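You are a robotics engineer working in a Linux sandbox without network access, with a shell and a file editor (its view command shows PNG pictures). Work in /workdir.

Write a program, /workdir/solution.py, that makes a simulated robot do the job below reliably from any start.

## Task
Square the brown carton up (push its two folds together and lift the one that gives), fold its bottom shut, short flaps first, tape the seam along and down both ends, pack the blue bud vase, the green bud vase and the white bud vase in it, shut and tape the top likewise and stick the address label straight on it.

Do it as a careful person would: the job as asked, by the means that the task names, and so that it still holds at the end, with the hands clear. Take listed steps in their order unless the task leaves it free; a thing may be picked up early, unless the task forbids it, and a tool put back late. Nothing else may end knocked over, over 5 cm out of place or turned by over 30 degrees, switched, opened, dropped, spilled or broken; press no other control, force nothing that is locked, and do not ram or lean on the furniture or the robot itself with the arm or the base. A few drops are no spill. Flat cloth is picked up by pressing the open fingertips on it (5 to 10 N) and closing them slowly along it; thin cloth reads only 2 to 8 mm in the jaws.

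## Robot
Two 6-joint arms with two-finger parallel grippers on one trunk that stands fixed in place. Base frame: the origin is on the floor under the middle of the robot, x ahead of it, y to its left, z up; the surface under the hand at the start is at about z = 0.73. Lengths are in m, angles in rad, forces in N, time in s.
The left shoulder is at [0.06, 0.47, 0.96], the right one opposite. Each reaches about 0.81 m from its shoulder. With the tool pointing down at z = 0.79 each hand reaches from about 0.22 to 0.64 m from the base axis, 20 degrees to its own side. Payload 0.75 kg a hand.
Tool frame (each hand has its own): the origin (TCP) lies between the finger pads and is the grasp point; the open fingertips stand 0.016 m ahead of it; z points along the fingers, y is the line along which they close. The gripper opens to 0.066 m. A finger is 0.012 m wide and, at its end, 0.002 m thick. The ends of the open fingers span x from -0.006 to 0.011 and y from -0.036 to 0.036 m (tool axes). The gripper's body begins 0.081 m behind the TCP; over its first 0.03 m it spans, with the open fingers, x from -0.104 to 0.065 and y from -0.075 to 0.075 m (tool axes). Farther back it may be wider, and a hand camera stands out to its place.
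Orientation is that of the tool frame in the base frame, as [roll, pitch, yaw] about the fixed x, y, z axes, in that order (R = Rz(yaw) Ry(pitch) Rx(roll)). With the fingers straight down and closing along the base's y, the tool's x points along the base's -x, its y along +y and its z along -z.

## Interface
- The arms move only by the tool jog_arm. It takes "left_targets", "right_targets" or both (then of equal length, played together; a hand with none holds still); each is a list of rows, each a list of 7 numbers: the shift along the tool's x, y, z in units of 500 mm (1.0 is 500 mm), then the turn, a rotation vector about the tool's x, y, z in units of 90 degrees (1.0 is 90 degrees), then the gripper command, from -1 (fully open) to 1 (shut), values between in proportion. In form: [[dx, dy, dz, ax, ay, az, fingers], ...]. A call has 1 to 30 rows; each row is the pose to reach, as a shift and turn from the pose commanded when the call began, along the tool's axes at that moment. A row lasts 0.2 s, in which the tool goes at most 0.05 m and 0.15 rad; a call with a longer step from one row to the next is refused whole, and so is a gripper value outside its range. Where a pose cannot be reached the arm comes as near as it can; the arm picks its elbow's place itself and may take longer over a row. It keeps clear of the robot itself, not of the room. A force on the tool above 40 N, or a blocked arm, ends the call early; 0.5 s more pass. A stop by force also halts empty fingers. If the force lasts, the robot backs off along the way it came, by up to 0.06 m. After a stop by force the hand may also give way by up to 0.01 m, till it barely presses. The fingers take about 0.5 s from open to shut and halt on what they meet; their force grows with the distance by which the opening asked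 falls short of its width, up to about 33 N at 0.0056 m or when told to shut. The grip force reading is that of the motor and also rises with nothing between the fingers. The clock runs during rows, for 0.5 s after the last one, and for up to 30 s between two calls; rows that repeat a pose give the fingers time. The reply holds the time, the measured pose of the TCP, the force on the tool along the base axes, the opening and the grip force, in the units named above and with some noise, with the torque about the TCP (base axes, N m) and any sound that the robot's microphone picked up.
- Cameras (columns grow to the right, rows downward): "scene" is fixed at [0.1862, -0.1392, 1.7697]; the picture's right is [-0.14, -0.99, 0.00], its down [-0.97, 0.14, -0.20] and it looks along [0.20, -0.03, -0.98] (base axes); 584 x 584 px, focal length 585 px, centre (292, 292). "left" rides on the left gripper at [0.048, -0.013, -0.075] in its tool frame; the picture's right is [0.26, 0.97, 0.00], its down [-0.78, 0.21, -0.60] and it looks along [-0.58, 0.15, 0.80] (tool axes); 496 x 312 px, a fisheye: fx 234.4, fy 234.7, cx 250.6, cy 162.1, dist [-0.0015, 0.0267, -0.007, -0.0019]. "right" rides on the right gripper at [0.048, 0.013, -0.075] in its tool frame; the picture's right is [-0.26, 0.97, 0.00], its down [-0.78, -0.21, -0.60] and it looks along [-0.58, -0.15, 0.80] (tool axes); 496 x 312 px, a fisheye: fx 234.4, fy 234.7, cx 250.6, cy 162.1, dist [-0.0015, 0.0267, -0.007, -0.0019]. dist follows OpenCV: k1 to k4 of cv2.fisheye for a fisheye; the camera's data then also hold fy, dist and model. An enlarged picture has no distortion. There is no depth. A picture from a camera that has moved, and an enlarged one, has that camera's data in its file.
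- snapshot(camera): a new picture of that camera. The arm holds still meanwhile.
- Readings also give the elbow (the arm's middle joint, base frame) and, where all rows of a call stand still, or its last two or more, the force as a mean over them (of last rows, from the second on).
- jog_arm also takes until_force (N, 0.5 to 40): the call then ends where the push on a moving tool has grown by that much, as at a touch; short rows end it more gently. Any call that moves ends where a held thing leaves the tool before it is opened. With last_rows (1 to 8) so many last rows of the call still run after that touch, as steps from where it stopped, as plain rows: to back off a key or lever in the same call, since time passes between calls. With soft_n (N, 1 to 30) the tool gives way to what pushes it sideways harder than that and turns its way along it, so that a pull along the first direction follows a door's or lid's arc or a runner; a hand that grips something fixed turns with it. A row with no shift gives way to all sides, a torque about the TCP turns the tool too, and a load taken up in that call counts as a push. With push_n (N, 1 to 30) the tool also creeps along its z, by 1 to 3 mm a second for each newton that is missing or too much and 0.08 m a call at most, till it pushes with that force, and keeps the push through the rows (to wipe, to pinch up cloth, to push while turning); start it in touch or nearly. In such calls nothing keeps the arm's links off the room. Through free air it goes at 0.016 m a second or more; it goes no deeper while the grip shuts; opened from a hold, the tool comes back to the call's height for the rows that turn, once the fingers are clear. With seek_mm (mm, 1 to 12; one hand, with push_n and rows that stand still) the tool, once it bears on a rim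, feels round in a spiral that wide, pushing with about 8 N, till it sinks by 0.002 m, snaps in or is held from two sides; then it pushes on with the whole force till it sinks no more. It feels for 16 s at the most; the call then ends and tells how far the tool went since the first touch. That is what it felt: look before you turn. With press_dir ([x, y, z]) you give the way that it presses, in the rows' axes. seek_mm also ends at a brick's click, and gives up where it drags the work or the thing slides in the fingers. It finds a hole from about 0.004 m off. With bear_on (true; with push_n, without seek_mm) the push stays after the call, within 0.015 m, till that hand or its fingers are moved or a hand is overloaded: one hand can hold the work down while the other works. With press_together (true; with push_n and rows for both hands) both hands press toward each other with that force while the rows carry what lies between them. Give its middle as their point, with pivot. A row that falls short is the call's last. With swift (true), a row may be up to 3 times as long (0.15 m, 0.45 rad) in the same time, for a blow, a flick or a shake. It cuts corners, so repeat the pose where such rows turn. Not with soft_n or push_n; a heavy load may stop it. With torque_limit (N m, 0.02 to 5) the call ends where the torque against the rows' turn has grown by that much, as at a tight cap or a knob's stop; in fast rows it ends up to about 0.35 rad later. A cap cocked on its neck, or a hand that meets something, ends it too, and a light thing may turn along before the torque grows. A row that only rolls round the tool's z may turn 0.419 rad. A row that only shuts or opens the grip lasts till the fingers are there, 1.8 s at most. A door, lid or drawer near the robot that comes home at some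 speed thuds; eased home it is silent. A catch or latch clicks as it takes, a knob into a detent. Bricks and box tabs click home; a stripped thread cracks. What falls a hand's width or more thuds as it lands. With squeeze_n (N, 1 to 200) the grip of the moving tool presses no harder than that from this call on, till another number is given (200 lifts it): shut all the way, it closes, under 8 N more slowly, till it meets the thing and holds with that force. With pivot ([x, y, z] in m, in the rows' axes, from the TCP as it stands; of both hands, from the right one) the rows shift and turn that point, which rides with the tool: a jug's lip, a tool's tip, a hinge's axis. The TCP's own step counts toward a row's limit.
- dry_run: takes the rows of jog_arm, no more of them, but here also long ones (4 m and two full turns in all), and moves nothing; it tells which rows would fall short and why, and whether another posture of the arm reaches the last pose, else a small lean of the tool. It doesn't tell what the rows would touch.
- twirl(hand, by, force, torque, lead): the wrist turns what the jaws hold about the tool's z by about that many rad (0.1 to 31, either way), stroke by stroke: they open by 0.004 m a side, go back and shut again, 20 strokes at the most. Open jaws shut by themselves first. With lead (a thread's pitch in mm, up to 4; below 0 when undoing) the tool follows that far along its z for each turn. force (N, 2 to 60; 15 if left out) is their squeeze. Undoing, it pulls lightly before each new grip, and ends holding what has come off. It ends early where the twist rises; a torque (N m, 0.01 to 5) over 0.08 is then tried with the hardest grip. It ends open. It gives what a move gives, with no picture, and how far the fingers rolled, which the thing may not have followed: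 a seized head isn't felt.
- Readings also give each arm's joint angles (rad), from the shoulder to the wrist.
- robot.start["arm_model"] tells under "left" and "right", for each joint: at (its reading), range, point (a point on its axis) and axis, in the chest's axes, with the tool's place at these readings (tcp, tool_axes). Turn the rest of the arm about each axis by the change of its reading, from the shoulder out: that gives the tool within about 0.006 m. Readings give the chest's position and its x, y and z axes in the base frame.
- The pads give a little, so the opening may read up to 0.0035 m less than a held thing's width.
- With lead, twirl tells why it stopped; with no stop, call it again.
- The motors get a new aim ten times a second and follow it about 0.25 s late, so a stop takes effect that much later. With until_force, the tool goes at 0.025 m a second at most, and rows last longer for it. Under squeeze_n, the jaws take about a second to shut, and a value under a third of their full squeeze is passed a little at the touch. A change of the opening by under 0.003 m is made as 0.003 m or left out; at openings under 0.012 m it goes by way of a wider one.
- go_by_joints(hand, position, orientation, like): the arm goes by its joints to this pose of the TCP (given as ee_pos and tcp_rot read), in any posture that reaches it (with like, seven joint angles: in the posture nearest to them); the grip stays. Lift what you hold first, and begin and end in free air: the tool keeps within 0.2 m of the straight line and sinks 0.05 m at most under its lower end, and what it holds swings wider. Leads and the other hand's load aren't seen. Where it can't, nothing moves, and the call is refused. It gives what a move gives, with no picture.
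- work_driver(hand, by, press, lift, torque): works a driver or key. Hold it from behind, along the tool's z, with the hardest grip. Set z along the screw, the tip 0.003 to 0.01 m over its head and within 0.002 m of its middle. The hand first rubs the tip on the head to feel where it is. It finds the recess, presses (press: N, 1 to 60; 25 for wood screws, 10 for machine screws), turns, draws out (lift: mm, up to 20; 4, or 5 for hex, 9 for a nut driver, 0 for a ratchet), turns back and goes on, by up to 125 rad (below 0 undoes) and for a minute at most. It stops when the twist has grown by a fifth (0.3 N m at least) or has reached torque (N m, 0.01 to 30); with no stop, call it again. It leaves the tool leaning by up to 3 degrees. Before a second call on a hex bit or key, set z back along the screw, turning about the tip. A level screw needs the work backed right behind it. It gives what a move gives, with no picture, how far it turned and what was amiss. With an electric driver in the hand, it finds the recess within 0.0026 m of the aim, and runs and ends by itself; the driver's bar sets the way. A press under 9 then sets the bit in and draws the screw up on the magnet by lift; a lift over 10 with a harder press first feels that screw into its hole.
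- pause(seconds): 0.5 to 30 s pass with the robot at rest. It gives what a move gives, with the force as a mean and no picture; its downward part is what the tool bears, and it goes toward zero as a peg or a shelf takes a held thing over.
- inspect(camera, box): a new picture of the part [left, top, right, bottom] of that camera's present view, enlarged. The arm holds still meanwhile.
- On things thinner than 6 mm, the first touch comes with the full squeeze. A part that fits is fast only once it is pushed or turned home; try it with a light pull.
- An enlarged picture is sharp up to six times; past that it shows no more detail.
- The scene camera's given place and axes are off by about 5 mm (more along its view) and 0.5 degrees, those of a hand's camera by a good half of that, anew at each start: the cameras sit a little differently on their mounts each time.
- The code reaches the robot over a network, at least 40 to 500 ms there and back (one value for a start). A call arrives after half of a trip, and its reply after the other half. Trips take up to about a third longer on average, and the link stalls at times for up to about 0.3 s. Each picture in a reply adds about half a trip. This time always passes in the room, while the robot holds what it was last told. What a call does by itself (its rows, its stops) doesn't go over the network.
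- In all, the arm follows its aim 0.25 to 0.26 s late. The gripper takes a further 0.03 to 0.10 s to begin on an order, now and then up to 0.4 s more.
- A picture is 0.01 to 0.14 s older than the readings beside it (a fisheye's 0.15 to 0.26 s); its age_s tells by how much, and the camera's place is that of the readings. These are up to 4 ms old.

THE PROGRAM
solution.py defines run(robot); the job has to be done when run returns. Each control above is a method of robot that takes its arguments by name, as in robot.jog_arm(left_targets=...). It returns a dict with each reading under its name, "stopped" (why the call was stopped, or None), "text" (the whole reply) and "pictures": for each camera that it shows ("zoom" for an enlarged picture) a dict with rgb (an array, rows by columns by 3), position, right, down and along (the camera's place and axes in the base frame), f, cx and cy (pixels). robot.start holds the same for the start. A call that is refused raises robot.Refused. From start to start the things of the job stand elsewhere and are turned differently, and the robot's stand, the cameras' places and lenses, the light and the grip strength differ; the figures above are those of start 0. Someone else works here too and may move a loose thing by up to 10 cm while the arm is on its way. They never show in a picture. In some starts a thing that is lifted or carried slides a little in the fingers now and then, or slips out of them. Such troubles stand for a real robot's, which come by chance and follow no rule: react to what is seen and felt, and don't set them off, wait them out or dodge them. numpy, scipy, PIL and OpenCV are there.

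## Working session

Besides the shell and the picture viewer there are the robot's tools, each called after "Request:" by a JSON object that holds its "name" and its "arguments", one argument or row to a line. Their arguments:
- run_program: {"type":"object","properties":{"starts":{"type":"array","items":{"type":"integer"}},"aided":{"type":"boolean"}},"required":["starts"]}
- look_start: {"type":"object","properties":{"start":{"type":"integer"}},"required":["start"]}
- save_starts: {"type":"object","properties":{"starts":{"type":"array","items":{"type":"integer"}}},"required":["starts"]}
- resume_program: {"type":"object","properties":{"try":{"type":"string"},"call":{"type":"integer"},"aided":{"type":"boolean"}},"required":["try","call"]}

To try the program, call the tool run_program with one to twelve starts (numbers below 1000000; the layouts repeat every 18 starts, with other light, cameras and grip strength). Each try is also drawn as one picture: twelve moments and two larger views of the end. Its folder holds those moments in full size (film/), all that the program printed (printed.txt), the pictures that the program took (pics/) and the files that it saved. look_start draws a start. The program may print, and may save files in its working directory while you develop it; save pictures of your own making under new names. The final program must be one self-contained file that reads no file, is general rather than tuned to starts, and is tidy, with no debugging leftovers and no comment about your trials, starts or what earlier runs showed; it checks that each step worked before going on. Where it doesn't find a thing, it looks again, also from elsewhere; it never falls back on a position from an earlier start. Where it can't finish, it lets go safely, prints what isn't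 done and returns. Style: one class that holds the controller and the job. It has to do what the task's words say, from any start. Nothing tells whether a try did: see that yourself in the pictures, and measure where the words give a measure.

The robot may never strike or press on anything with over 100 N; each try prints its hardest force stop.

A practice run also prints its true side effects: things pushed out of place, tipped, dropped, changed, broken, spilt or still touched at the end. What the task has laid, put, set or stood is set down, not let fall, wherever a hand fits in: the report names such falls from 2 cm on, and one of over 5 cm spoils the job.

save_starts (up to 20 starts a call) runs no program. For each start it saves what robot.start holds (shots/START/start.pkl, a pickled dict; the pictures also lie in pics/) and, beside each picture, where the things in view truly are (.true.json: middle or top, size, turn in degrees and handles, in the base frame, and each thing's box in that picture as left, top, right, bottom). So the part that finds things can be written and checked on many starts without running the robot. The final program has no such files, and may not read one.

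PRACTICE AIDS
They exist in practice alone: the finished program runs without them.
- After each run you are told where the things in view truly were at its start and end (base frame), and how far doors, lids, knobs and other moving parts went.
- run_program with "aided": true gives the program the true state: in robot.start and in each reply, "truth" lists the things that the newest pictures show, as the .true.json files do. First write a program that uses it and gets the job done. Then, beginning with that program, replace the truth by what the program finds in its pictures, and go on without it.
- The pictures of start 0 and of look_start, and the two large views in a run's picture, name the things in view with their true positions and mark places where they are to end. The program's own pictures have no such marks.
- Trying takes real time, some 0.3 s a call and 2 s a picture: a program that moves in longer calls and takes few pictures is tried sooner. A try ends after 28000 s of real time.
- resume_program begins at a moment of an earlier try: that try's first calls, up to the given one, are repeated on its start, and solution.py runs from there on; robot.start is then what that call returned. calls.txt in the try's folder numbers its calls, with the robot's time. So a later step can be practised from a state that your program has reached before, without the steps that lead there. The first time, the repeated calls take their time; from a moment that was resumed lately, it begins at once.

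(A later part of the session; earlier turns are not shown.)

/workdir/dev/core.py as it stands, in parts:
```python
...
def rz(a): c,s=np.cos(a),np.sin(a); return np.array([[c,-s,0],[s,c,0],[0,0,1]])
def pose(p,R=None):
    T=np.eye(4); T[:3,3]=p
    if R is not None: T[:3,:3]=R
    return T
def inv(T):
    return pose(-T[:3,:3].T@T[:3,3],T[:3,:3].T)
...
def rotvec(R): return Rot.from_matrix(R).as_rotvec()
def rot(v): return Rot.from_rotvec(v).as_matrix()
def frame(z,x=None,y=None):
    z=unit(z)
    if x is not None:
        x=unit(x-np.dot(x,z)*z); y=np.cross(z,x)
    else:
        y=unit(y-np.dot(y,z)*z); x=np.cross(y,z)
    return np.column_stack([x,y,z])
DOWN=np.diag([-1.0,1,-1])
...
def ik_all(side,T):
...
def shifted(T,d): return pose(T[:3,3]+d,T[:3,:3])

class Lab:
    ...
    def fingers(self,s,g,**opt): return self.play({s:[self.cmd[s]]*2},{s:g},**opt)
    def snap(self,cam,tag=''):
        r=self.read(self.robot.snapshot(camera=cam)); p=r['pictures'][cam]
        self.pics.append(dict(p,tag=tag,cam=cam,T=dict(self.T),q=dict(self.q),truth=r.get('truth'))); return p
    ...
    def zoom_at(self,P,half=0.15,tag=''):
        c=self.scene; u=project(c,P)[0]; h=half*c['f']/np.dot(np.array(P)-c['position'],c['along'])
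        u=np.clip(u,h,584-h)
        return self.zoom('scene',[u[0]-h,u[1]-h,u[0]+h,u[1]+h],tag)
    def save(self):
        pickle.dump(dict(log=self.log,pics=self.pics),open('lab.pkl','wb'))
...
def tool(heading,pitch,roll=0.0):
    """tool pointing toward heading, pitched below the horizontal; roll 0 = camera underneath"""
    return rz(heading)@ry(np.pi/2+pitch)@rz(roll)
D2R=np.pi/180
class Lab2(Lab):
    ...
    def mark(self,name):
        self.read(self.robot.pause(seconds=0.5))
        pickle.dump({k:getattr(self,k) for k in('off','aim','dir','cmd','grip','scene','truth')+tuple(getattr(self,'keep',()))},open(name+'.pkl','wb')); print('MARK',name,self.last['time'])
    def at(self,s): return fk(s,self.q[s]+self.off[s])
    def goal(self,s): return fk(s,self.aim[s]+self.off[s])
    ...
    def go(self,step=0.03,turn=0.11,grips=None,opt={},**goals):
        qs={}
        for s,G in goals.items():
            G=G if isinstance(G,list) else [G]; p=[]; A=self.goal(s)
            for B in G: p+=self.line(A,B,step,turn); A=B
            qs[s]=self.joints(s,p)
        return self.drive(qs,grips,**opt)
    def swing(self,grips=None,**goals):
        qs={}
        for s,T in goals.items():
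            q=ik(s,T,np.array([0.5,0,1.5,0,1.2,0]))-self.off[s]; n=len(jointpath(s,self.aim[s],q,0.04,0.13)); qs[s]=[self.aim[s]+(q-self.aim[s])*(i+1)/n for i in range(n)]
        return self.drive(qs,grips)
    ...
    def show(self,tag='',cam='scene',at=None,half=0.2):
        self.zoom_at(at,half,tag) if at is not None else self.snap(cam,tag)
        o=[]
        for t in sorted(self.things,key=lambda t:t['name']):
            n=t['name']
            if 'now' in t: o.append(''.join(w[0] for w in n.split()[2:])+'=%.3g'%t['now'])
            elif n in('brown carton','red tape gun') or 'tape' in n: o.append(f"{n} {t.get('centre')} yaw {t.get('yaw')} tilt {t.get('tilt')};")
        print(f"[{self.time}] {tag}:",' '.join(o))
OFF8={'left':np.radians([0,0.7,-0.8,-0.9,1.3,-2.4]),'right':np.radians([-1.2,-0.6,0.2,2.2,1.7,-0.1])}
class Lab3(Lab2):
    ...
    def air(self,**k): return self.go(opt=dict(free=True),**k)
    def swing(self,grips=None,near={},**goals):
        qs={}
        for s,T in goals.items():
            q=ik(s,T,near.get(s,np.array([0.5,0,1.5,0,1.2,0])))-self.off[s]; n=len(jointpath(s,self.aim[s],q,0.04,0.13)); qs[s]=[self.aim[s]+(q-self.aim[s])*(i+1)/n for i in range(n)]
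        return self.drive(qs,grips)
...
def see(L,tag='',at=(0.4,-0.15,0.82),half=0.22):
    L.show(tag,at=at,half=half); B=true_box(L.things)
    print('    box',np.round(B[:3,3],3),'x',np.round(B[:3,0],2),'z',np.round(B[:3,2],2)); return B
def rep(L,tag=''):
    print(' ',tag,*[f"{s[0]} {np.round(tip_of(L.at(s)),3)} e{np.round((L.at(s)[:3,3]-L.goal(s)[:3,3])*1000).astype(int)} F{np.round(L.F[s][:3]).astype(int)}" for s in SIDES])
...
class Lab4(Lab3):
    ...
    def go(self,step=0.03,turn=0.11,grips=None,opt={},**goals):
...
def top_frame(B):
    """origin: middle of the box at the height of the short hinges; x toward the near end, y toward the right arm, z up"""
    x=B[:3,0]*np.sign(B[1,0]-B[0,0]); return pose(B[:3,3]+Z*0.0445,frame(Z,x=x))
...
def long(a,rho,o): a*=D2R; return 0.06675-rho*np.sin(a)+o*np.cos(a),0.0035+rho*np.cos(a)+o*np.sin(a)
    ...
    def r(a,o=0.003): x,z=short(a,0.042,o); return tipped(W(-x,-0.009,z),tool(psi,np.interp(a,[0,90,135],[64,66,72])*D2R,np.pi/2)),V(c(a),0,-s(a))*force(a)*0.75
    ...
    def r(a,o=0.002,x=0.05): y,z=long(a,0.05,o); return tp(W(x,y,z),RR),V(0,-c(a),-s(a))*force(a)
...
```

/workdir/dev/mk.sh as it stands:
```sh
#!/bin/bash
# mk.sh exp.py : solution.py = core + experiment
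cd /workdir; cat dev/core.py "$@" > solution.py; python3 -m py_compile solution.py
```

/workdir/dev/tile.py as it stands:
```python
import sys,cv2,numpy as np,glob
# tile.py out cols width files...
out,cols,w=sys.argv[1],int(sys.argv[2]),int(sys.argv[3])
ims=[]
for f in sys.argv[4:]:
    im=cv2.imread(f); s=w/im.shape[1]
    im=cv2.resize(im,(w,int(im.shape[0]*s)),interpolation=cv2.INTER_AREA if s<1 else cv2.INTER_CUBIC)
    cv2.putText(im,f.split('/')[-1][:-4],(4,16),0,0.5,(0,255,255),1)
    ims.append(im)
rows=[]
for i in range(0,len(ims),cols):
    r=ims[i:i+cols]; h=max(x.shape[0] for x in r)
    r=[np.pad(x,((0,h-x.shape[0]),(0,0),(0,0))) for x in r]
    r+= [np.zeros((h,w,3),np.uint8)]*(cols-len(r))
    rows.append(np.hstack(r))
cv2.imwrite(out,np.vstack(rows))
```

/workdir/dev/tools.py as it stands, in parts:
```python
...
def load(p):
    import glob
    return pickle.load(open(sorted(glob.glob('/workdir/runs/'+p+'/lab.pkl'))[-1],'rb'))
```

```bash
cd /workdir; cat dev/e20.py; tail -5 runs/037_start8/calls.txt; tail -12 runs/037_start8/printed.txt; ls runs/037_start8/pics | tail -3; cat dev/last.sh; python3 - <<'E'
import json,glob
f=sorted(glob.glob('shots/8/pics/*scene*.true.json'))[0]
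d=json.load(open(f))
for t in (d if isinstance(d,list) else d.get('things',d)):
    if 'carton' not in t['name']: print(t)
E
```

```text
def run(robot):
    L=Lab4(robot,OFF8,'/workdir/runs/029_start8/stood.pkl')
    try: shut(L); L.mark('long')
    finally: L.save()
65 125.3 s inspect
66 126.5 s jog_arm
67 127.9 s jog_arm
68 128.0 s inspect
69 129.1 s pause
[121.6] : brown carton [0.387, -0.254, 0.844] yaw -25.0 tilt 87; bbf=24.2 btf=6.5 bw=92.2 fbf=48.8 ftf=-0.1 lbf=88.1 ltf=-0 lw=87.8 rbf=86.6 rw=87.8
    box [ 0.417 -0.194  0.847] x [ 0.9  -0.43 -0.  ] z [ 0.02  0.04 -1.  ]
  in l [ 0.362 -0.179  0.931] e[4 1 3] F[-4 28  2] r [ 0.343 -0.242  0.879] e[ 1 -1 -1] F[-10  -7   2]
[123.5] : brown carton [0.387, -0.254, 0.844] yaw -24.0 tilt 90; bbf=50.9 btf=6.5 bw=91.8 fbf=48.8 ftf=3.8 lbf=87.8 ltf=-0 lw=88.2 rbf=87.9 rw=88.2
    box [ 0.416 -0.194  0.844] x [ 0.91 -0.42 -0.  ] z [-0.  0. -1.]
  in l [ 0.359 -0.179  0.908] e[ 1  2 11] F[  6 -25   8] r [ 0.343 -0.242  0.879] e[ 1 -1  0] F[-5 -4  3]
[125.2] : brown carton [0.388, -0.253, 0.844] yaw -24.0 tilt 90; bbf=75.6 btf=7.9 bw=91.3 fbf=63.7 ftf=2.4 lbf=88.3 ltf=-0 lw=88.7 rbf=88.9 rw=88.7
    box [ 0.417 -0.193  0.844] x [ 0.91 -0.42  0.  ] z [-0. -0. -1.]
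  held l [ 0.358 -0.175  0.901] e[0 6 4] F[ 3 -9 12] r [ 0.325 -0.277  0.96 ] e[-1  2  1] F[ 0  2 -9]
[127.9] : brown carton [0.388, -0.252, 0.844] yaw -24.0 tilt 90; bbf=83.6 btf=8.8 bw=91.3 fbf=78.5 ftf=1.4 lbf=89 ltf=-0 lw=88.7 rbf=89.3 rw=88.7
    box [ 0.417 -0.192  0.844] x [ 0.91 -0.42  0.  ] z [-0. -0. -1.]
MARK long 129.1
085_zoom.png
089_zoom.json
089_zoom.png
#!/bin/bash
# last.sh cols width [pattern] : tile the newest run's pictures into view/a.png
cd /workdir; d=${RUN:-$(ls -d runs/* | tail -1)}; echo $d
python3 dev/tile.py view/a.png $1 $2 $(ls $d/pics/*${3}*.png | grep -v /000_ | sed -n "${4:-1,\$}p")
{'name': 'bud vase', 'centre': [0.348, 0.215, 0.777], 'size': [0.053, 0.053, 0.07], 'yaw': 75.0, 'tilt': 0, 'foot_top_z': [0.742, 0.812], 'box': [126, 300, 161, 334]}
{'name': 'bud vase', 'centre': [0.331, 0.12, 0.777], 'size': [0.053, 0.053, 0.07], 'yaw': 75.0, 'tilt': 0, 'foot_top_z': [0.742, 0.812], 'box': [182, 309, 216, 343]}
{'name': 'bud vase', 'centre': [0.42, 0.15, 0.777], 'size': [0.053, 0.053, 0.07], 'yaw': 75.0, 'tilt': 0, 'foot_top_z': [0.742, 0.812], 'box': [165, 258, 199, 291]}
{'name': 'address label', 'centre': [0.538, 0.106, 0.805], 'size': [0.06, 0.102, 0.0], 'yaw': -89.0, 'tilt': 0, 'foot_top_z': [0.804, 0.806], 'box': [186, 170, 222, 229]}
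{'name': 'vase board', 'centre': [0.377, 0.157, 0.736], 'size': [0.19, 0.17, 0.012], 'yaw': -105.0, 'tilt': 0, 'foot_top_z': [0.73, 0.742], 'box': [113, 246, 245, 362]}
{'name': 'label feeder', 'centre': [0.57, 0.106, 0.767], 'size': [0.12, 0.118, 0.075], 'yaw': -89.0, 'tilt': 0, 'foot_top_z': [0.73, 0.805], 'box': [169, 148, 243, 224]}
```

View /workdir/runs/037_start8/pics/089_zoom.png

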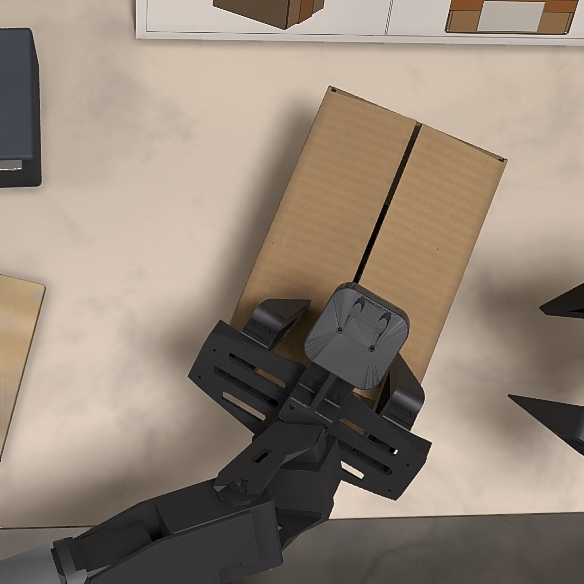

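View /workdir/start0/pics/000_scene.png

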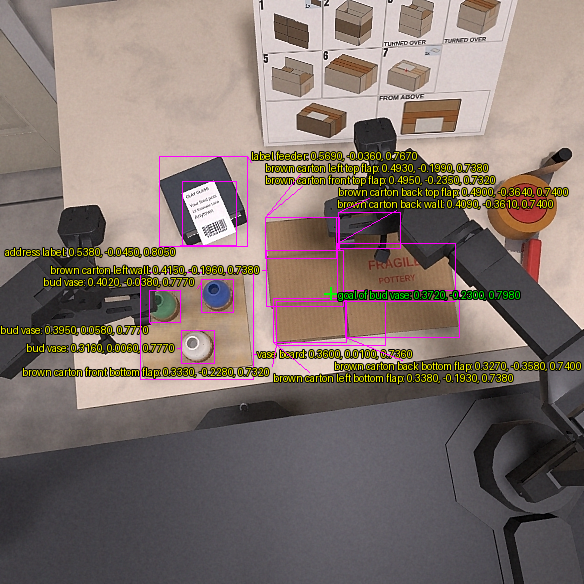

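```bash
cd /workdir; ls view | head -50; python3 - <<'E'
import json,glob
f=sorted(glob.glob('shots/0/pics/*scene*.true.json'))[0]
d=json.load(open(f))
for t in (d if isinstance(d,list) else d.get('things',d)):
    if 'carton' not in t['name'] and 'vase' not in t['name']: print(t)
E
```

```text
a.png
b.png
m0.png
m1.png
m2.png
{'name': 'address label', 'centre': [0.538, -0.045, 0.805], 'size': [0.06, 0.102, 0.0], 'yaw': -74.0, 'tilt': 0, 'foot_top_z': [0.804, 0.806], 'box': [182, 181, 236, 245]}
{'name': 'label feeder', 'centre': [0.569, -0.036, 0.767], 'size': [0.12, 0.118, 0.075], 'yaw': -74.0, 'tilt': 0, 'foot_top_z': [0.73, 0.805], 'box': [159, 156, 247, 246]}
```

```bash
cd /workdir; cat >> dev/core.py <<'E'
def gun_pose(P,t,e):
    """upright gun: roller centre at P, travel direction t, handle raised by e degrees"""
    x=-(np.cos(e*D2R)*t+np.sin(e*D2R)*Z); return pose(P,frame(np.cross(Z,t),x=x))
def others(L):
    for t in L.things:
        if 'carton' not in t['name'] and 'vase' not in t['name'] and 'label' not in t['name']: print('     ',{k:v for k,v in t.items() if k not in('box',)})
E
cat > dev/e21.py <<'E'
def run(robot):
    L=Lab4(robot,OFF8,'/workdir/runs/037_start8/long.pkl')
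    try:
        F=top_frame(see(L)); t=F[:3,0]; W=lambda x,y,z: F[:3,3]+F[:3,:3]@[x,y,z]
        L.go(left=(L.goal('left'),-Z*26))
        L.show('gun',at=(0.42,-0.5,0.76),half=0.2); others(L)
        yaw=9*D2R; G=pose(np.array([0.424,-0.506,0.759])-rz(yaw)@[-0.149,0.038,0],rz(yaw))
        H=pose([-0.187,0.0335,-0.004],DOWN); T=G@H
        L.swing(right=shifted(T,Z*0.12),grips=dict(right=-0.6)); L.show('above',cam='right'); others(L)
        L.air(right=shifted(T,Z*0.05)); L.air(right=T); rep(L,'at handle')
        L.fingers('right',1); print(L.open, L.last['right_grasp_force']); L.show('held',cam='right'); others(L)
        L.load['right']=(0.3,inv(H)[:3]@[-0.11,0.04,0,1])
        L.go(right=shifted(T,Z*0.05),step=0.01); rep(L,'up'); print(L.open); L.show('up',cam='right'); others(L)
        L.go(right=shifted(T,Z*0.2)); rep(L,'up'); L.show('up',at=(0.42,-0.5,0.9),half=0.2); others(L)
        U=gun_pose(W(-0.16,0,0.06),t,100)@inv(inv(H))
        print(ik_all('right',U), L.aim['right'])
        L.go(right=U); rep(L,'upright'); L.show('upright',cam='right'); others(L); L.show('upright',cam='left');  L.show('upright',at=(0.45,-0.25,0.95),half=0.25); others(L)
        L.mem['H']=H; L.mark('gun')
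    finally: L.save()
E
dev/mk.sh dev/e21.py
```

```text
(no output)
```

Request:
{"name": "resume_program", "arguments": {
  "try": "037_start8",
  "call": 69,
  "aided": true
}}

```text
start 8: the program ran to its end; ended at 147 s after 18 calls; force stops 0; side effects: parcel back bottom is still touched; parcel front bottom is still touched; parcel gun is still touched; picture: runs/038_start8/film.png
truly, at the start (base frame, m): brown carton middle [0.401, -0.127, 0.732], turned -82.0 degrees; bud vase middle [0.348, 0.215, 0.777], turned 75.0 degrees; brown carton inside top [0.359, -0.133, 0.798], turned -82.0 degrees; bud vase middle [0.331, 0.12, 0.777], turned 75.0 degrees; bud vase middle [0.42, 0.15, 0.777], turned 75.0 degrees; address label middle [0.538, 0.106, 0.805], turned -89.0 degrees; brown carton left wall middle [0.396, -0.092, 0.738], turned to 2.0 degrees (shut 90.0, open 0.0); brown carton front bottom flap middle [0.321, -0.138, 0.732], turned to 0.0 degrees (shut 90.0, open 0.0); brown carton left bottom flap middle [0.319, -0.103, 0.738], turned to 0.0 degrees (shut 90.0, open 0.0); brown carton back wall middle [0.42, -0.255, 0.74], turned to 178.0 degrees (shut 90.0, open 0.0); brown carton back bottom flap middle [0.339, -0.267, 0.74], turned to 0.0 degrees (shut 90.0, open 0.0); brown carton left top flap middle [0.473, -0.081, 0.738], turned to 0.0 degrees (shut 90.0, open 0.0); brown carton front top flap middle [0.482, -0.115, 0.732], turned to 0.0 degrees (shut 90.0, open 0.0); vase board middle [0.377, 0.157, 0.736], turned -105.0 degrees; brown carton back top flap middle [0.5, -0.244, 0.74], turned to 0.0 degrees (shut 90.0, open 0.0); label feeder middle [0.57, 0.106, 0.767], turned -89.0 degrees
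truly, at the end (base frame, m): brown carton middle [0.388, -0.252, 0.844], turned -24.0 degrees; bud vase middle [0.348, 0.215, 0.777], turned 75.0 degrees; brown carton inside top [0.416, -0.191, 0.886], turned -24.0 degrees; bud vase middle [0.331, 0.12, 0.777], turned 75.0 degrees; bud vase middle [0.42, 0.15, 0.777], turned 75.0 degrees; address label middle [0.538, 0.106, 0.805], turned -89.0 degrees; brown carton left bottom flap middle [0.355, -0.163, 0.888], turned to 90.0 degrees (shut 90.0, open 0.0); red tape gun middle [0.647, -0.272, 1.074], turned 81.0 degrees; brown carton left wall middle [0.325, -0.149, 0.844], turned to 88.7 degrees (shut 90.0, open 0.0); brown carton front bottom flap middle [0.402, -0.221, 0.892], turned to 90.4 degrees (shut 90.0, open 0.0); brown carton back bottom flap middle [0.433, -0.161, 0.891], turned to 90.4 degrees (shut 90.0, open 0.0); brown carton back wall middle [0.446, -0.131, 0.843], turned to 91.3 degrees (shut 90.0, open 0.0); brown carton right bottom flap middle [0.48, -0.219, 0.888], turned to 90.0 degrees (shut 90.0, open 0.0); brown carton left top flap middle [0.325, -0.149, 0.766], turned to -0.0 degrees (shut 90.0, open 0.0); brown carton front top flap middle [0.389, -0.251, 0.763], turned to 1.2 degrees (shut 90.0, open 0.0); brown carton right wall middle [0.51, -0.233, 0.844], turned to 88.7 degrees (shut 90.0, open 0.0)
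truly, parts that move: brown carton left wall turns from 90 (shut) to 0 (open) degrees: 2 at the start, 2 to 88.7 on the way, 88.7 at the end; brown carton front bottom flap turns from 90 (shut) to 0 (open) degrees: 0 at the start, -1.5 to 90.4 on the way, 90.4 at the end; brown carton left bottom flap turns from 90 (shut) to 0 (open) degrees: 0 at the start, 0 to 114.1 on the way, 90 at the end; brown carton back wall turns from 90 (shut) to 0 (open) degrees: 178 at the start, 91.3 to 178 on the way, 91.3 at the end; brown carton back bottom flap turns from 90 (shut) to 0 (open) degrees: 0 at the start, -4.8 to 90.4 on the way, 90.4 at the end; brown carton left top flap turns from 90 (shut) to 0 (open) degrees: 0 at the start, 0 to 0 on the way, -0 at the end; brown carton front top flap turns from 90 (shut) to 0 (open) degrees: 0 at the start, -2.1 to 3.8 on the way, 1.2 at the end; brown carton back top flap turns from 90 (shut) to 0 (open) degrees: 0 at the start, 0 to 18.6 on the way, 9 at the end
d tape gun [0.427, -0.497, 0.759] yaw 4.0 tilt 0;
      {'name': 'red tape gun', 'centre': [0.427, -0.497, 0.759], 'size': [0.307, 0.125, 0.058], 'yaw': 4.0, 'tilt': 0, 'foot_top_z': [0.73, 0.788], 'handles': [[0.335, -0.52, 0.759]]}
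  up l [ 0.357 -0.17   0.895] e[-1 11 -2] F[  4 -11  21] r [ 0.383 -0.518  0.787] e[-2 -1 -2] F[ -2   1 -14]
{'left': 0.066, 'right': 0.0219}
[138.4] up: brown carton [0.388, -0.252, 0.844] yaw -24.0 tilt 90; bbf=90.4 btf=9 bw=91.3 fbf=90.4 ftf=1.2 lbf=90 ltf=-0 lw=88.7 rbf=90 red tape gun [0.429, -0.493, 0.798] yaw 9.0 tilt 16;
      {'name': 'red tape gun', 'centre': [0.429, -0.493, 0.798], 'size': [0.307, 0.125, 0.058], 'yaw': 9.0, 'tilt': 16, 'foot_top_z': [0.728, 0.867], 'handles': [[0.343, -0.524, 0.823]]}
  up l [ 0.357 -0.17   0.896] e[-1 11 -1] F[ 3 -9 20] r [ 0.385 -0.518  0.936] e[ 1 -1 -3] F[  0   0 -13]
[140.1] up: brown carton [0.388, -0.252, 0.844] yaw -24.0 tilt 90; bbf=90.4 btf=9 bw=91.3 fbf=90.4 ftf=1.2 lbf=90 ltf=-0 lw=88.7 rbf=90 red tape gun [0.433, -0.493, 0.933] yaw 10.0 tilt 34;
      {'name': 'red tape gun', 'centre': [0.433, -0.493, 0.933], 'size': [0.307, 0.125, 0.058], 'yaw': 10.0, 'tilt': 34, 'foot_top_z': [0.823, 1.043], 'handles': [[0.359, -0.523, 0.985]]}
[array([0.012 , 0.4664, 1.356 , 1.6901, 1.1372, 1.4674]), array([ 0.012 ,  0.4664,  1.356 , -1.4515, -1.1372, -1.6742])] [-0.1199 -0.0209  1.9637 -0.0384  1.1761 -0.2962]
  upright l [ 0.357 -0.17   0.896] e[-1 10 -1] F[ 2 -6 19] r [ 0.632 -0.272  1.124] e[ 1 -3 -5] F[21  0 -5]
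[145.7] upright: brown carton [0.388, -0.252, 0.844] yaw -24.0 tilt 90; bbf=90.4 btf=9 bw=91.3 fbf=90.4 ftf=1.2 lbf=90 ltf=-0 lw=88.7 rbf=90 red tape gun [0.646, -0.271, 1.074] yaw 81.0 tilt 123;
      {'name': 'red tape gun', 'centre': [0.646, -0.271, 1.074], 'size': [0.307, 0.125, 0.058], 'yaw': 81.0, 'tilt': 123, 'foot_top_z': [0.921, 1.226], 'handles': [[0.623, -0.318, 1.153]]}
[145.7] upright: brown carton [0.388, -0.252, 0.844] yaw -24.0 tilt 90; bbf=90.4 bw=91.3 fbf=90.4 ftf=1.2 lbf=90 ltf=-0 lw=88.7 rbf=90 rw=88.7 red tape gun [0.646, -0.271, 1.074] yaw 81.0 tilt 123;
[145.7] upright: brown carton [0.388, -0.252, 0.844] yaw -24.0 tilt 90; bbf=90.4 bw=91.3 fbf=90.4 ftf=1.2 lbf=90 ltf=-0 lw=88.7 rbf=90 rw=88.7 red tape gun [0.647, -0.272, 1.074] yaw 81.0 tilt 123;
      {'name': 'red tape gun', 'centre': [0.647, -0.272, 1.074], 'size': [0.307, 0.125, 0.058], 'yaw': 81.0, 'tilt': 123, 'foot_top_z': [0.921, 1.227], 'handles': [[0.623, -0.318, 1.153]]}
MARK gun 147.1
```

```bash
cd /workdir; head -30 runs/038_start8/printed.txt | cut -c1-260; dev/last.sh 3 500 ''
```

```text
[129.1] : brown carton [0.388, -0.252, 0.844] yaw -24.0 tilt 90; bbf=84 btf=8.8 bw=91.3 fbf=79.3 ftf=1.4 lbf=89.1 ltf=-0 lw=88.7 rbf=89.3 rw=88.7
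    box [ 0.417 -0.192  0.844] x [ 0.91 -0.42  0.  ] z [-0. -0. -1.]
[130.2] gun: brown carton [0.388, -0.252, 0.844] yaw -24.0 tilt 90; bbf=90.4 btf=9 bw=91.3 fbf=90.4 ftf=1.2 lbf=90 ltf=-0 lw=88.7 rbf=90 rw=88.7
[133.1] above: brown carton [0.388, -0.252, 0.844] yaw -24.0 tilt 90; bbf=90.4 btf=9 bw=91.3 fbf=90.4 ftf=1.2 lbf=90 ltf=-0 lw=88.7 rbf=90 red tape gun [0.424, -0.506, 0.759] yaw 9.0 tilt 0;
      {'name': 'red tape gun', 'centre': [0.424, -0.506, 0.759], 'size': [0.307, 0.125, 0.058], 'yaw': 9.0, 'tilt': 0, 'foot_top_z': [0.73, 0.788], 'handles': [[0.335, -0.538, 0.759]]}
  at handle l [ 0.357 -0.17   0.896] e[-1 10 -1] F[  4 -15  23] r [ 0.384 -0.518  0.739] e[ 0 -1  0] F[4 1 5]
{'left': 0.066, 'right': 0.0228} 33.4
[136.6] held: brown carton [0.388, -0.252, 0.844] yaw -24.0 tilt 90; bbf=90.4 btf=9 bw=91.3 fbf=90.4 ftf=1.2 lbf=90 ltf=-0 lw=88.7 rbf=90 red tape gun [0.427, -0.497, 0.759] yaw 4.0 tilt 0;
      {'name': 'red tape gun', 'centre': [0.427, -0.497, 0.759], 'size': [0.307, 0.125, 0.058], 'yaw': 4.0, 'tilt': 0, 'foot_top_z': [0.73, 0.788], 'handles': [[0.335, -0.52, 0.759]]}
  up l [ 0.357 -0.17   0.895] e[-1 11 -2] F[  4 -11  21] r [ 0.383 -0.518  0.787] e[-2 -1 -2] F[ -2   1 -14]
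{'left': 0.066, 'right': 0.0219}
[138.4] up: brown carton [0.388, -0.252, 0.844] yaw -24.0 tilt 90; bbf=90.4 btf=9 bw=91.3 fbf=90.4 ftf=1.2 lbf=90 ltf=-0 lw=88.7 rbf=90 red tape gun [0.429, -0.493, 0.798] yaw 9.0 tilt 16;
      {'name': 'red tape gun', 'centre': [0.429, -0.493, 0.798], 'size': [0.307, 0.125, 0.058], 'yaw': 9.0, 'tilt': 16, 'foot_top_z': [0.728, 0.867], 'handles': [[0.343, -0.524, 0.823]]}
  up l [ 0.357 -0.17   0.896] e[-1 11 -1] F[ 3 -9 20] r [ 0.385 -0.518  0.936] e[ 1 -1 -3] F[  0   0 -13]
[140.1] up: brown carton [0.388, -0.252, 0.844] yaw -24.0 tilt 90; bbf=90.4 btf=9 bw=91.3 fbf=90.4 ftf=1.2 lbf=90 ltf=-0 lw=88.7 rbf=90 red tape gun [0.433, -0.493, 0.933] yaw 10.0 tilt 34;
      {'name': 'red tape gun', 'centre': [0.433, -0.493, 0.933], 'size': [0.307, 0.125, 0.058], 'yaw': 10.0, 'tilt': 34, 'foot_top_z': [0.823, 1.043], 'handles': [[0.359, -0.523, 0.985]]}
[array([0.012 , 0.4664, 1.356 , 1.6901, 1.1372, 1.4674]), array([ 0.012 ,  0.4664,  1.356 , -1.4515, -1.1372, -1.6742])] [-0.1199 -0.0209  1.9637 -0.0384  1.1761 -0.2962]
  upright l [ 0.357 -0.17   0.896] e[-1 10 -1] F[ 2 -6 19] r [ 0.632 -0.272  1.124] e[ 1 -3 -5] F[21  0 -5]
[145.7] upright: brown carton [0.388, -0.252, 0.844] yaw -24.0 tilt 90; bbf=90.4 btf=9 bw=91.3 fbf=90.4 ftf=1.2 lbf=90 ltf=-0 lw=88.7 rbf=90 red tape gun [0.646, -0.271, 1.074] yaw 81.0 tilt 123;
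      {'name': 'red tape gun', 'centre': [0.646, -0.271, 1.074], 'size': [0.307, 0.125, 0.058], 'yaw': 81.0, 'tilt': 123, 'foot_top_z': [0.921, 1.226], 'handles': [[0.623, -0.318, 1.153]]}
[145.7] upright: brown carton [0.388, -0.252, 0.844] yaw -24.0 tilt 90; bbf=90.4 bw=91.3 fbf=90.4 ftf=1.2 lbf=90 ltf=-0 lw=88.7 rbf=90 rw=88.7 red tape gun [0.646, -0.271, 1.074] yaw 81.0 tilt 123;
[145.7] upright: brown carton [0.388, -0.252, 0.844] yaw -24.0 tilt 90; bbf=90.4 bw=91.3 fbf=90.4 ftf=1.2 lbf=90 ltf=-0 lw=88.7 rbf=90 rw=88.7 red tape gun [0.647, -0.272, 1.074] yaw 81.0 tilt 123;
      {'name': 'red tape gun', 'centre': [0.647, -0.272, 1.074], 'size': [0.307, 0.125, 0.058], 'yaw': 81.0, 'tilt': 123, 'foot_top_z': [0.921, 1.227], 'handles': [[0.623, -0.318, 1.153]]}
MARK gun 147.1
runs/038_start8
```

View /workdir/view/a.png

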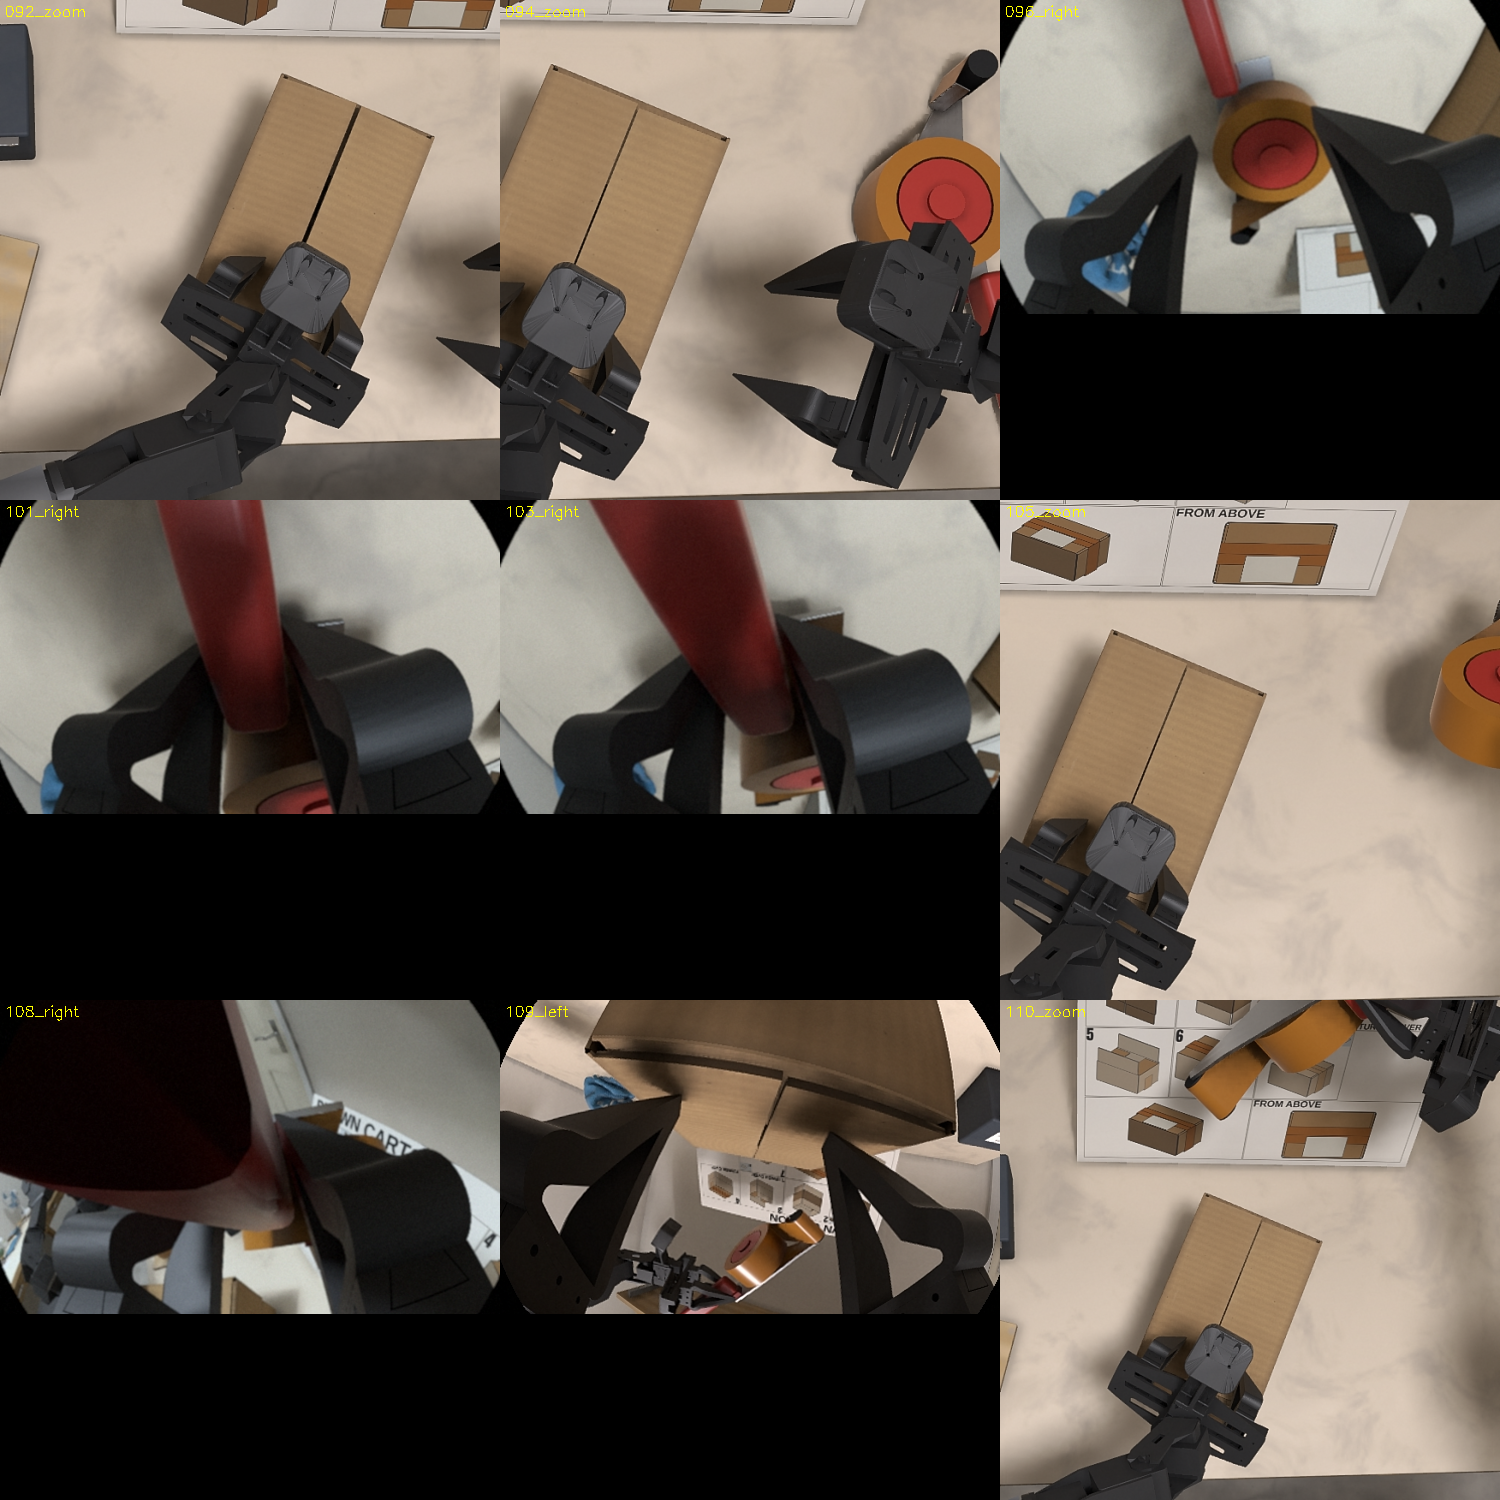

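```bash
cd /workdir
cat >> dev/core.py <<'E'
def true_gun(L,guess):
    from scipy.optimize import least_squares
    g=[t for t in L.things if t['name']=='red tape gun']
    if not g: return None
    g=g[0]
    def T(v): return pose(guess[:3,3]+v[:3],rot(v[3:])@guess[:3,:3])
    def f(v):
        G=T(v); x=G[:3,0]; r=[G[:3]@[-0.1415,0.051,0,1]-g['centre'],G[:3]@[-0.2345,0.0335,0,1]-g['handles'][0],[0.1*(np.arccos(G[2,2])-g['tilt']*D2R)],0.002*v[3:]]
        h=np.abs(G[2,:3])@[0.307,0.125,0.058]; r.append([0.5*(h-g['foot_top_z'][1]+g['foot_top_z'][0])])
        return np.concatenate(r)
    return T(least_squares(f,np.zeros(6)).x)
def gunrep(L,F=None,tag=''):
    G0=L.at('right')@inv(L.mem['H']); G=true_gun(L,G0)
    if G is None: print('    gun unseen'); return
    D=inv(G0)@G; print('    gun',tag,'slip deg',np.round(np.degrees(rotvec(D[:3,:3])),1),'roller err',np.round(D[:3,3]*1000).astype(int),'roller',np.round((inv(F)@G)[:3,3] if F is not None else G[:3,3],3),'open',L.open['right'],'Fr',np.round(L.F['right'][:3]),'e',np.round((L.at('right')[:3,3]-L.goal('right')[:3,3])*1000))
    return G
E
cat > dev/e22.py <<'E'
def run(robot):
    L=Lab4(robot,OFF8,'/workdir/runs/037_start8/long.pkl')
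    try:
        F=top_frame(see(L)); t=F[:3,0]; W=lambda x,y,z: F[:3,3]+F[:3,:3]@[x,y,z]
        L.go(left=(L.goal('left'),-Z*26))
        yaw=9*D2R; G=pose(np.array([0.424,-0.506,0.759])-rz(yaw)@[-0.1415,0.051,0],rz(yaw))
        H=pose([-0.183,0.0335,-0.008],tool(0,57*D2R,0)); T=G@H; L.mem['H']=H
        L.swing(right=shifted(T,Z*0.10),grips=dict(right=-0.6))
        L.air(right=shifted(T,Z*0.04)); L.air(right=T); rep(L,'at handle')
        L.fingers('right',1); L.snap('right'); gunrep(L)
        L.load['right']=(0.4,inv(H)[:3]@[-0.11,0.04,0,1])
        L.go(right=shifted(T,Z*0.05),step=0.01); L.snap('right'); gunrep(L)
        L.go(right=shifted(T,Z*0.2)); L.snap('right'); gunrep(L)
        L.go(right=gun_pose(W(-0.14,0,0.06),t,100)@H); L.snap('left'); G=gunrep(L,F)
        L.mem['H']=H=inv(G)@L.at('right'); L.mark('gun')
        L.air(right=gun_pose(W(-0.13,0,-0.045),t,105)@H); L.snap('left'); L.zoom_at(W(-0.1,0,0),0.15); gunrep(L,F)
        for x in(-0.116,-0.108,-0.10):
            L.go(right=gun_pose(W(x,0,-0.045),t,105)@H,step=0.005); see(L,at=W(-0.1,0,0),half=0.15); gunrep(L,F)
        for z in(-0.02,0.0):
            L.go(right=gun_pose(W(-0.105,0,z),t,100)@H,step=0.005); see(L,at=W(-0.1,0,0),half=0.15); gunrep(L,F)
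        L.snap('left')
    finally: L.save()
E
dev/mk.sh dev/e22.py
```

```text
(no output)
```

Request:
{"name": "resume_program", "arguments": {
  "try": "037_start8",
  "call": 69,
  "aided": true
}}

```text
start 8: the program ran to its end; ended at 156 s after 28 calls; force stops 0; side effects: parcel back bottom is still touched; parcel front bottom is still touched; parcel gun is still touched; picture: runs/039_start8/film.png
truly, at the start (base frame, m): brown carton middle [0.401, -0.127, 0.732], turned -82.0 degrees; bud vase middle [0.348, 0.215, 0.777], turned 75.0 degrees; brown carton inside top [0.359, -0.133, 0.798], turned -82.0 degrees; bud vase middle [0.331, 0.12, 0.777], turned 75.0 degrees; bud vase middle [0.42, 0.15, 0.777], turned 75.0 degrees; address label middle [0.538, 0.106, 0.805], turned -89.0 degrees; brown carton left wall middle [0.396, -0.092, 0.738], turned to 2.0 degrees (shut 90.0, open 0.0); brown carton front bottom flap middle [0.321, -0.138, 0.732], turned to 0.0 degrees (shut 90.0, open 0.0); brown carton left bottom flap middle [0.319, -0.103, 0.738], turned to 0.0 degrees (shut 90.0, open 0.0); brown carton back wall middle [0.42, -0.255, 0.74], turned to 178.0 degrees (shut 90.0, open 0.0); brown carton back bottom flap middle [0.339, -0.267, 0.74], turned to 0.0 degrees (shut 90.0, open 0.0); brown carton left top flap middle [0.473, -0.081, 0.738], turned to 0.0 degrees (shut 90.0, open 0.0); brown carton front top flap middle [0.482, -0.115, 0.732], turned to 0.0 degrees (shut 90.0, open 0.0); vase board middle [0.377, 0.157, 0.736], turned -105.0 degrees; brown carton back top flap middle [0.5, -0.244, 0.74], turned to 0.0 degrees (shut 90.0, open 0.0); label feeder middle [0.57, 0.106, 0.767], turned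 -89.0 degrees
truly, at the end (base frame, m): brown carton middle [0.388, -0.252, 0.844], turned -24.0 degrees; bud vase middle [0.348, 0.215, 0.777], turned 75.0 degrees; brown carton inside top [0.416, -0.191, 0.886], turned -24.0 degrees; bud vase middle [0.331, 0.12, 0.777], turned 75.0 degrees; bud vase middle [0.42, 0.15, 0.777], turned 75.0 degrees; address label middle [0.538, 0.106, 0.805], turned -89.0 degrees; brown carton left bottom flap middle [0.355, -0.163, 0.888], turned to 90.0 degrees (shut 90.0, open 0.0); red tape gun middle [0.585, -0.271, 1.017], turned 148.0 degrees; brown carton left wall middle [0.325, -0.149, 0.844], turned to 88.7 degrees (shut 90.0, open 0.0); brown carton front bottom flap middle [0.402, -0.221, 0.892], turned to 90.4 degrees (shut 90.0, open 0.0); brown carton back bottom flap middle [0.433, -0.161, 0.891], turned to 90.4 degrees (shut 90.0, open 0.0); brown carton back wall middle [0.446, -0.131, 0.843], turned to 91.3 degrees (shut 90.0, open 0.0); brown carton right bottom flap middle [0.48, -0.219, 0.888], turned to 90.0 degrees (shut 90.0, open 0.0); brown carton left top flap middle [0.325, -0.149, 0.766], turned to -0.0 degrees (shut 90.0, open 0.0); brown carton right wall middle [0.51, -0.233, 0.844], turned to 88.7 degrees (shut 90.0, open 0.0); brown carton right top flap middle [0.51, -0.234, 0.766], turned to -0.0 degrees (shut 90.0, open 0.0)
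truly, parts that move: brown carton left wall turns from 90 (shut) to 0 (open) degrees: 2 at the start, 2 to 88.7 on the way, 88.7 at the end; brown carton front bottom flap turns from 90 (shut) to 0 (open) degrees: 0 at the start, 0 to 90.4 on the way, 90.4 at the end; brown carton left bottom flap turns from 90 (shut) to 0 (open) degrees: 0 at the start, 0 to 90 on the way, 90 at the end; brown carton back wall turns from 90 (shut) to 0 (open) degrees: 178 at the start, 91.3 to 178 on the way, 91.3 at the end; brown carton back bottom flap turns from 90 (shut) to 0 (open) degrees: 0 at the start, 0 to 90.4 on the way, 90.4 at the end; brown carton left top flap turns from 90 (shut) to 0 (open) degrees: 0 at the start, 0 to 0 on the way, -0 at the end; brown carton front top flap turns from 90 (shut) to 0 (open) degrees: 0 at the start, 0 to 1.4 on the way, 1.2 at the end; brown carton back top flap turns from 90 (shut) to 0 (open) degrees: 0 at the start, 0 to 0 on the way, 0 at the end
] roller err [ 5  1 -7] roller [ 0.581 -0.533  0.809] open 0.0219 Fr [ 11.  -5. -12.] e [ 4. -0.  3.]
    gun  slip deg [-1.2  1.6  0.5] roller err [ 6  2 -9] roller [ 0.581 -0.535  0.954] open 0.0219 Fr [  1.   1. -14.] e [ 4. -2.  1.]
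    gun  slip deg [-2.1  3.4 -1.3] roller err [  3   1 -17] roller [-0.144 -0.013  0.05 ] open 0.0219 Fr [-22.  -3. -12.] e [ 3. -4. -6.]
MARK gun 146.3
    gun  slip deg [ 1.   0.6 -0.1] roller err [ 0 -1 -3] roller [-0.127 -0.003 -0.047] open 0.0219 Fr [3. 0. 2.] e [ 1.  0. -3.]
[149.3] : brown carton [0.388, -0.252, 0.844] yaw -24.0 tilt 90; bbf=90.4 bw=91.3 fbf=90.4 ftf=1.2 lbf=90 ltf=-0 lw=88.7 rbf=90 rw=88.7 red tape gun [0.601, -0.279, 0.963] yaw 153.0 tilt 90;
    box [ 0.417 -0.191  0.844] x [ 0.91 -0.42 -0.  ] z [-0.   -0.01 -1.  ]
    gun  slip deg [3.6 1.3 0.3] roller err [-1  0 -6] roller [-0.117 -0.005 -0.048] open 0.0219 Fr [25.  1. -3.] e [ 2. -2. -4.]
[150.4] : brown carton [0.388, -0.252, 0.844] yaw -24.0 tilt 90; bbf=90.4 bw=91.3 fbf=90.4 ftf=1.2 lbf=90 ltf=-0 lw=88.7 rbf=90 rw=88.7 red tape gun [0.596, -0.279, 0.965] yaw 152.0 tilt 90;
    box [ 0.417 -0.191  0.844] x [ 0.91 -0.42 -0.  ] z [-0.   -0.01 -1.  ]
    gun  slip deg [4.2 1.2 0.3] roller err [-1  0 -7] roller [-0.115 -0.003 -0.048] open 0.0219 Fr [25.  0. -4.] e [ 4. -6. -3.]
[151.6] : brown carton [0.388, -0.252, 0.844] yaw -24.0 tilt 90; bbf=90.4 bw=91.3 fbf=90.4 ftf=1.2 lbf=90 ltf=-0 lw=88.7 rbf=90 rw=88.7 red tape gun [0.592, -0.279, 0.967] yaw 151.0 tilt 90;
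    box [ 0.417 -0.191  0.844] x [ 0.91 -0.42 -0.  ] z [-0.   -0.01 -1.  ]
    gun  slip deg [7.6 1.9 1. ] roller err [  0   3 -11] roller [-0.116 -0.006 -0.048] open 0.0219 Fr [27.  0. -3.] e [ 6. -8. -1.]
[153.7] : brown carton [0.388, -0.252, 0.844] yaw -24.0 tilt 90; bbf=90.4 bw=91.3 fbf=90.4 ftf=1.2 lbf=90 ltf=-0 lw=88.7 rbf=90 rw=88.7 red tape gun [0.584, -0.272, 0.997] yaw 148.0 tilt 91;
    box [ 0.417 -0.191  0.844] x [ 0.91 -0.42 -0.  ] z [-0.   -0.01 -1.  ]
    gun  slip deg [5.8 1.6 1.2] roller err [ 0  2 -9] roller [-0.115 -0.007 -0.024] open 0.0219 Fr [23.  1. -3.] e [ 4. -4. -3.]
[155.3] : brown carton [0.388, -0.252, 0.844] yaw -24.0 tilt 90; bbf=90.4 bw=91.3 fbf=90.4 ftf=1.2 lbf=90 ltf=-0 lw=88.7 rbf=90 rw=88.7 red tape gun [0.585, -0.271, 1.017] yaw 148.0 tilt 91;
    box [ 0.417 -0.191  0.844] x [ 0.91 -0.42 -0.  ] z [-0.   -0.01 -1.  ]
    gun  slip deg [3.2 1.3 1.6] roller err [ 0  4 -7] roller [-0.116 -0.006 -0.004] open 0.0219 Fr [  1.  -0. -14.] e [ 4. -4. -3.]
```

```bash
cd /workdir; dev/last.sh 3 420 '' '5,$'
```

```text
runs/039_start8
```

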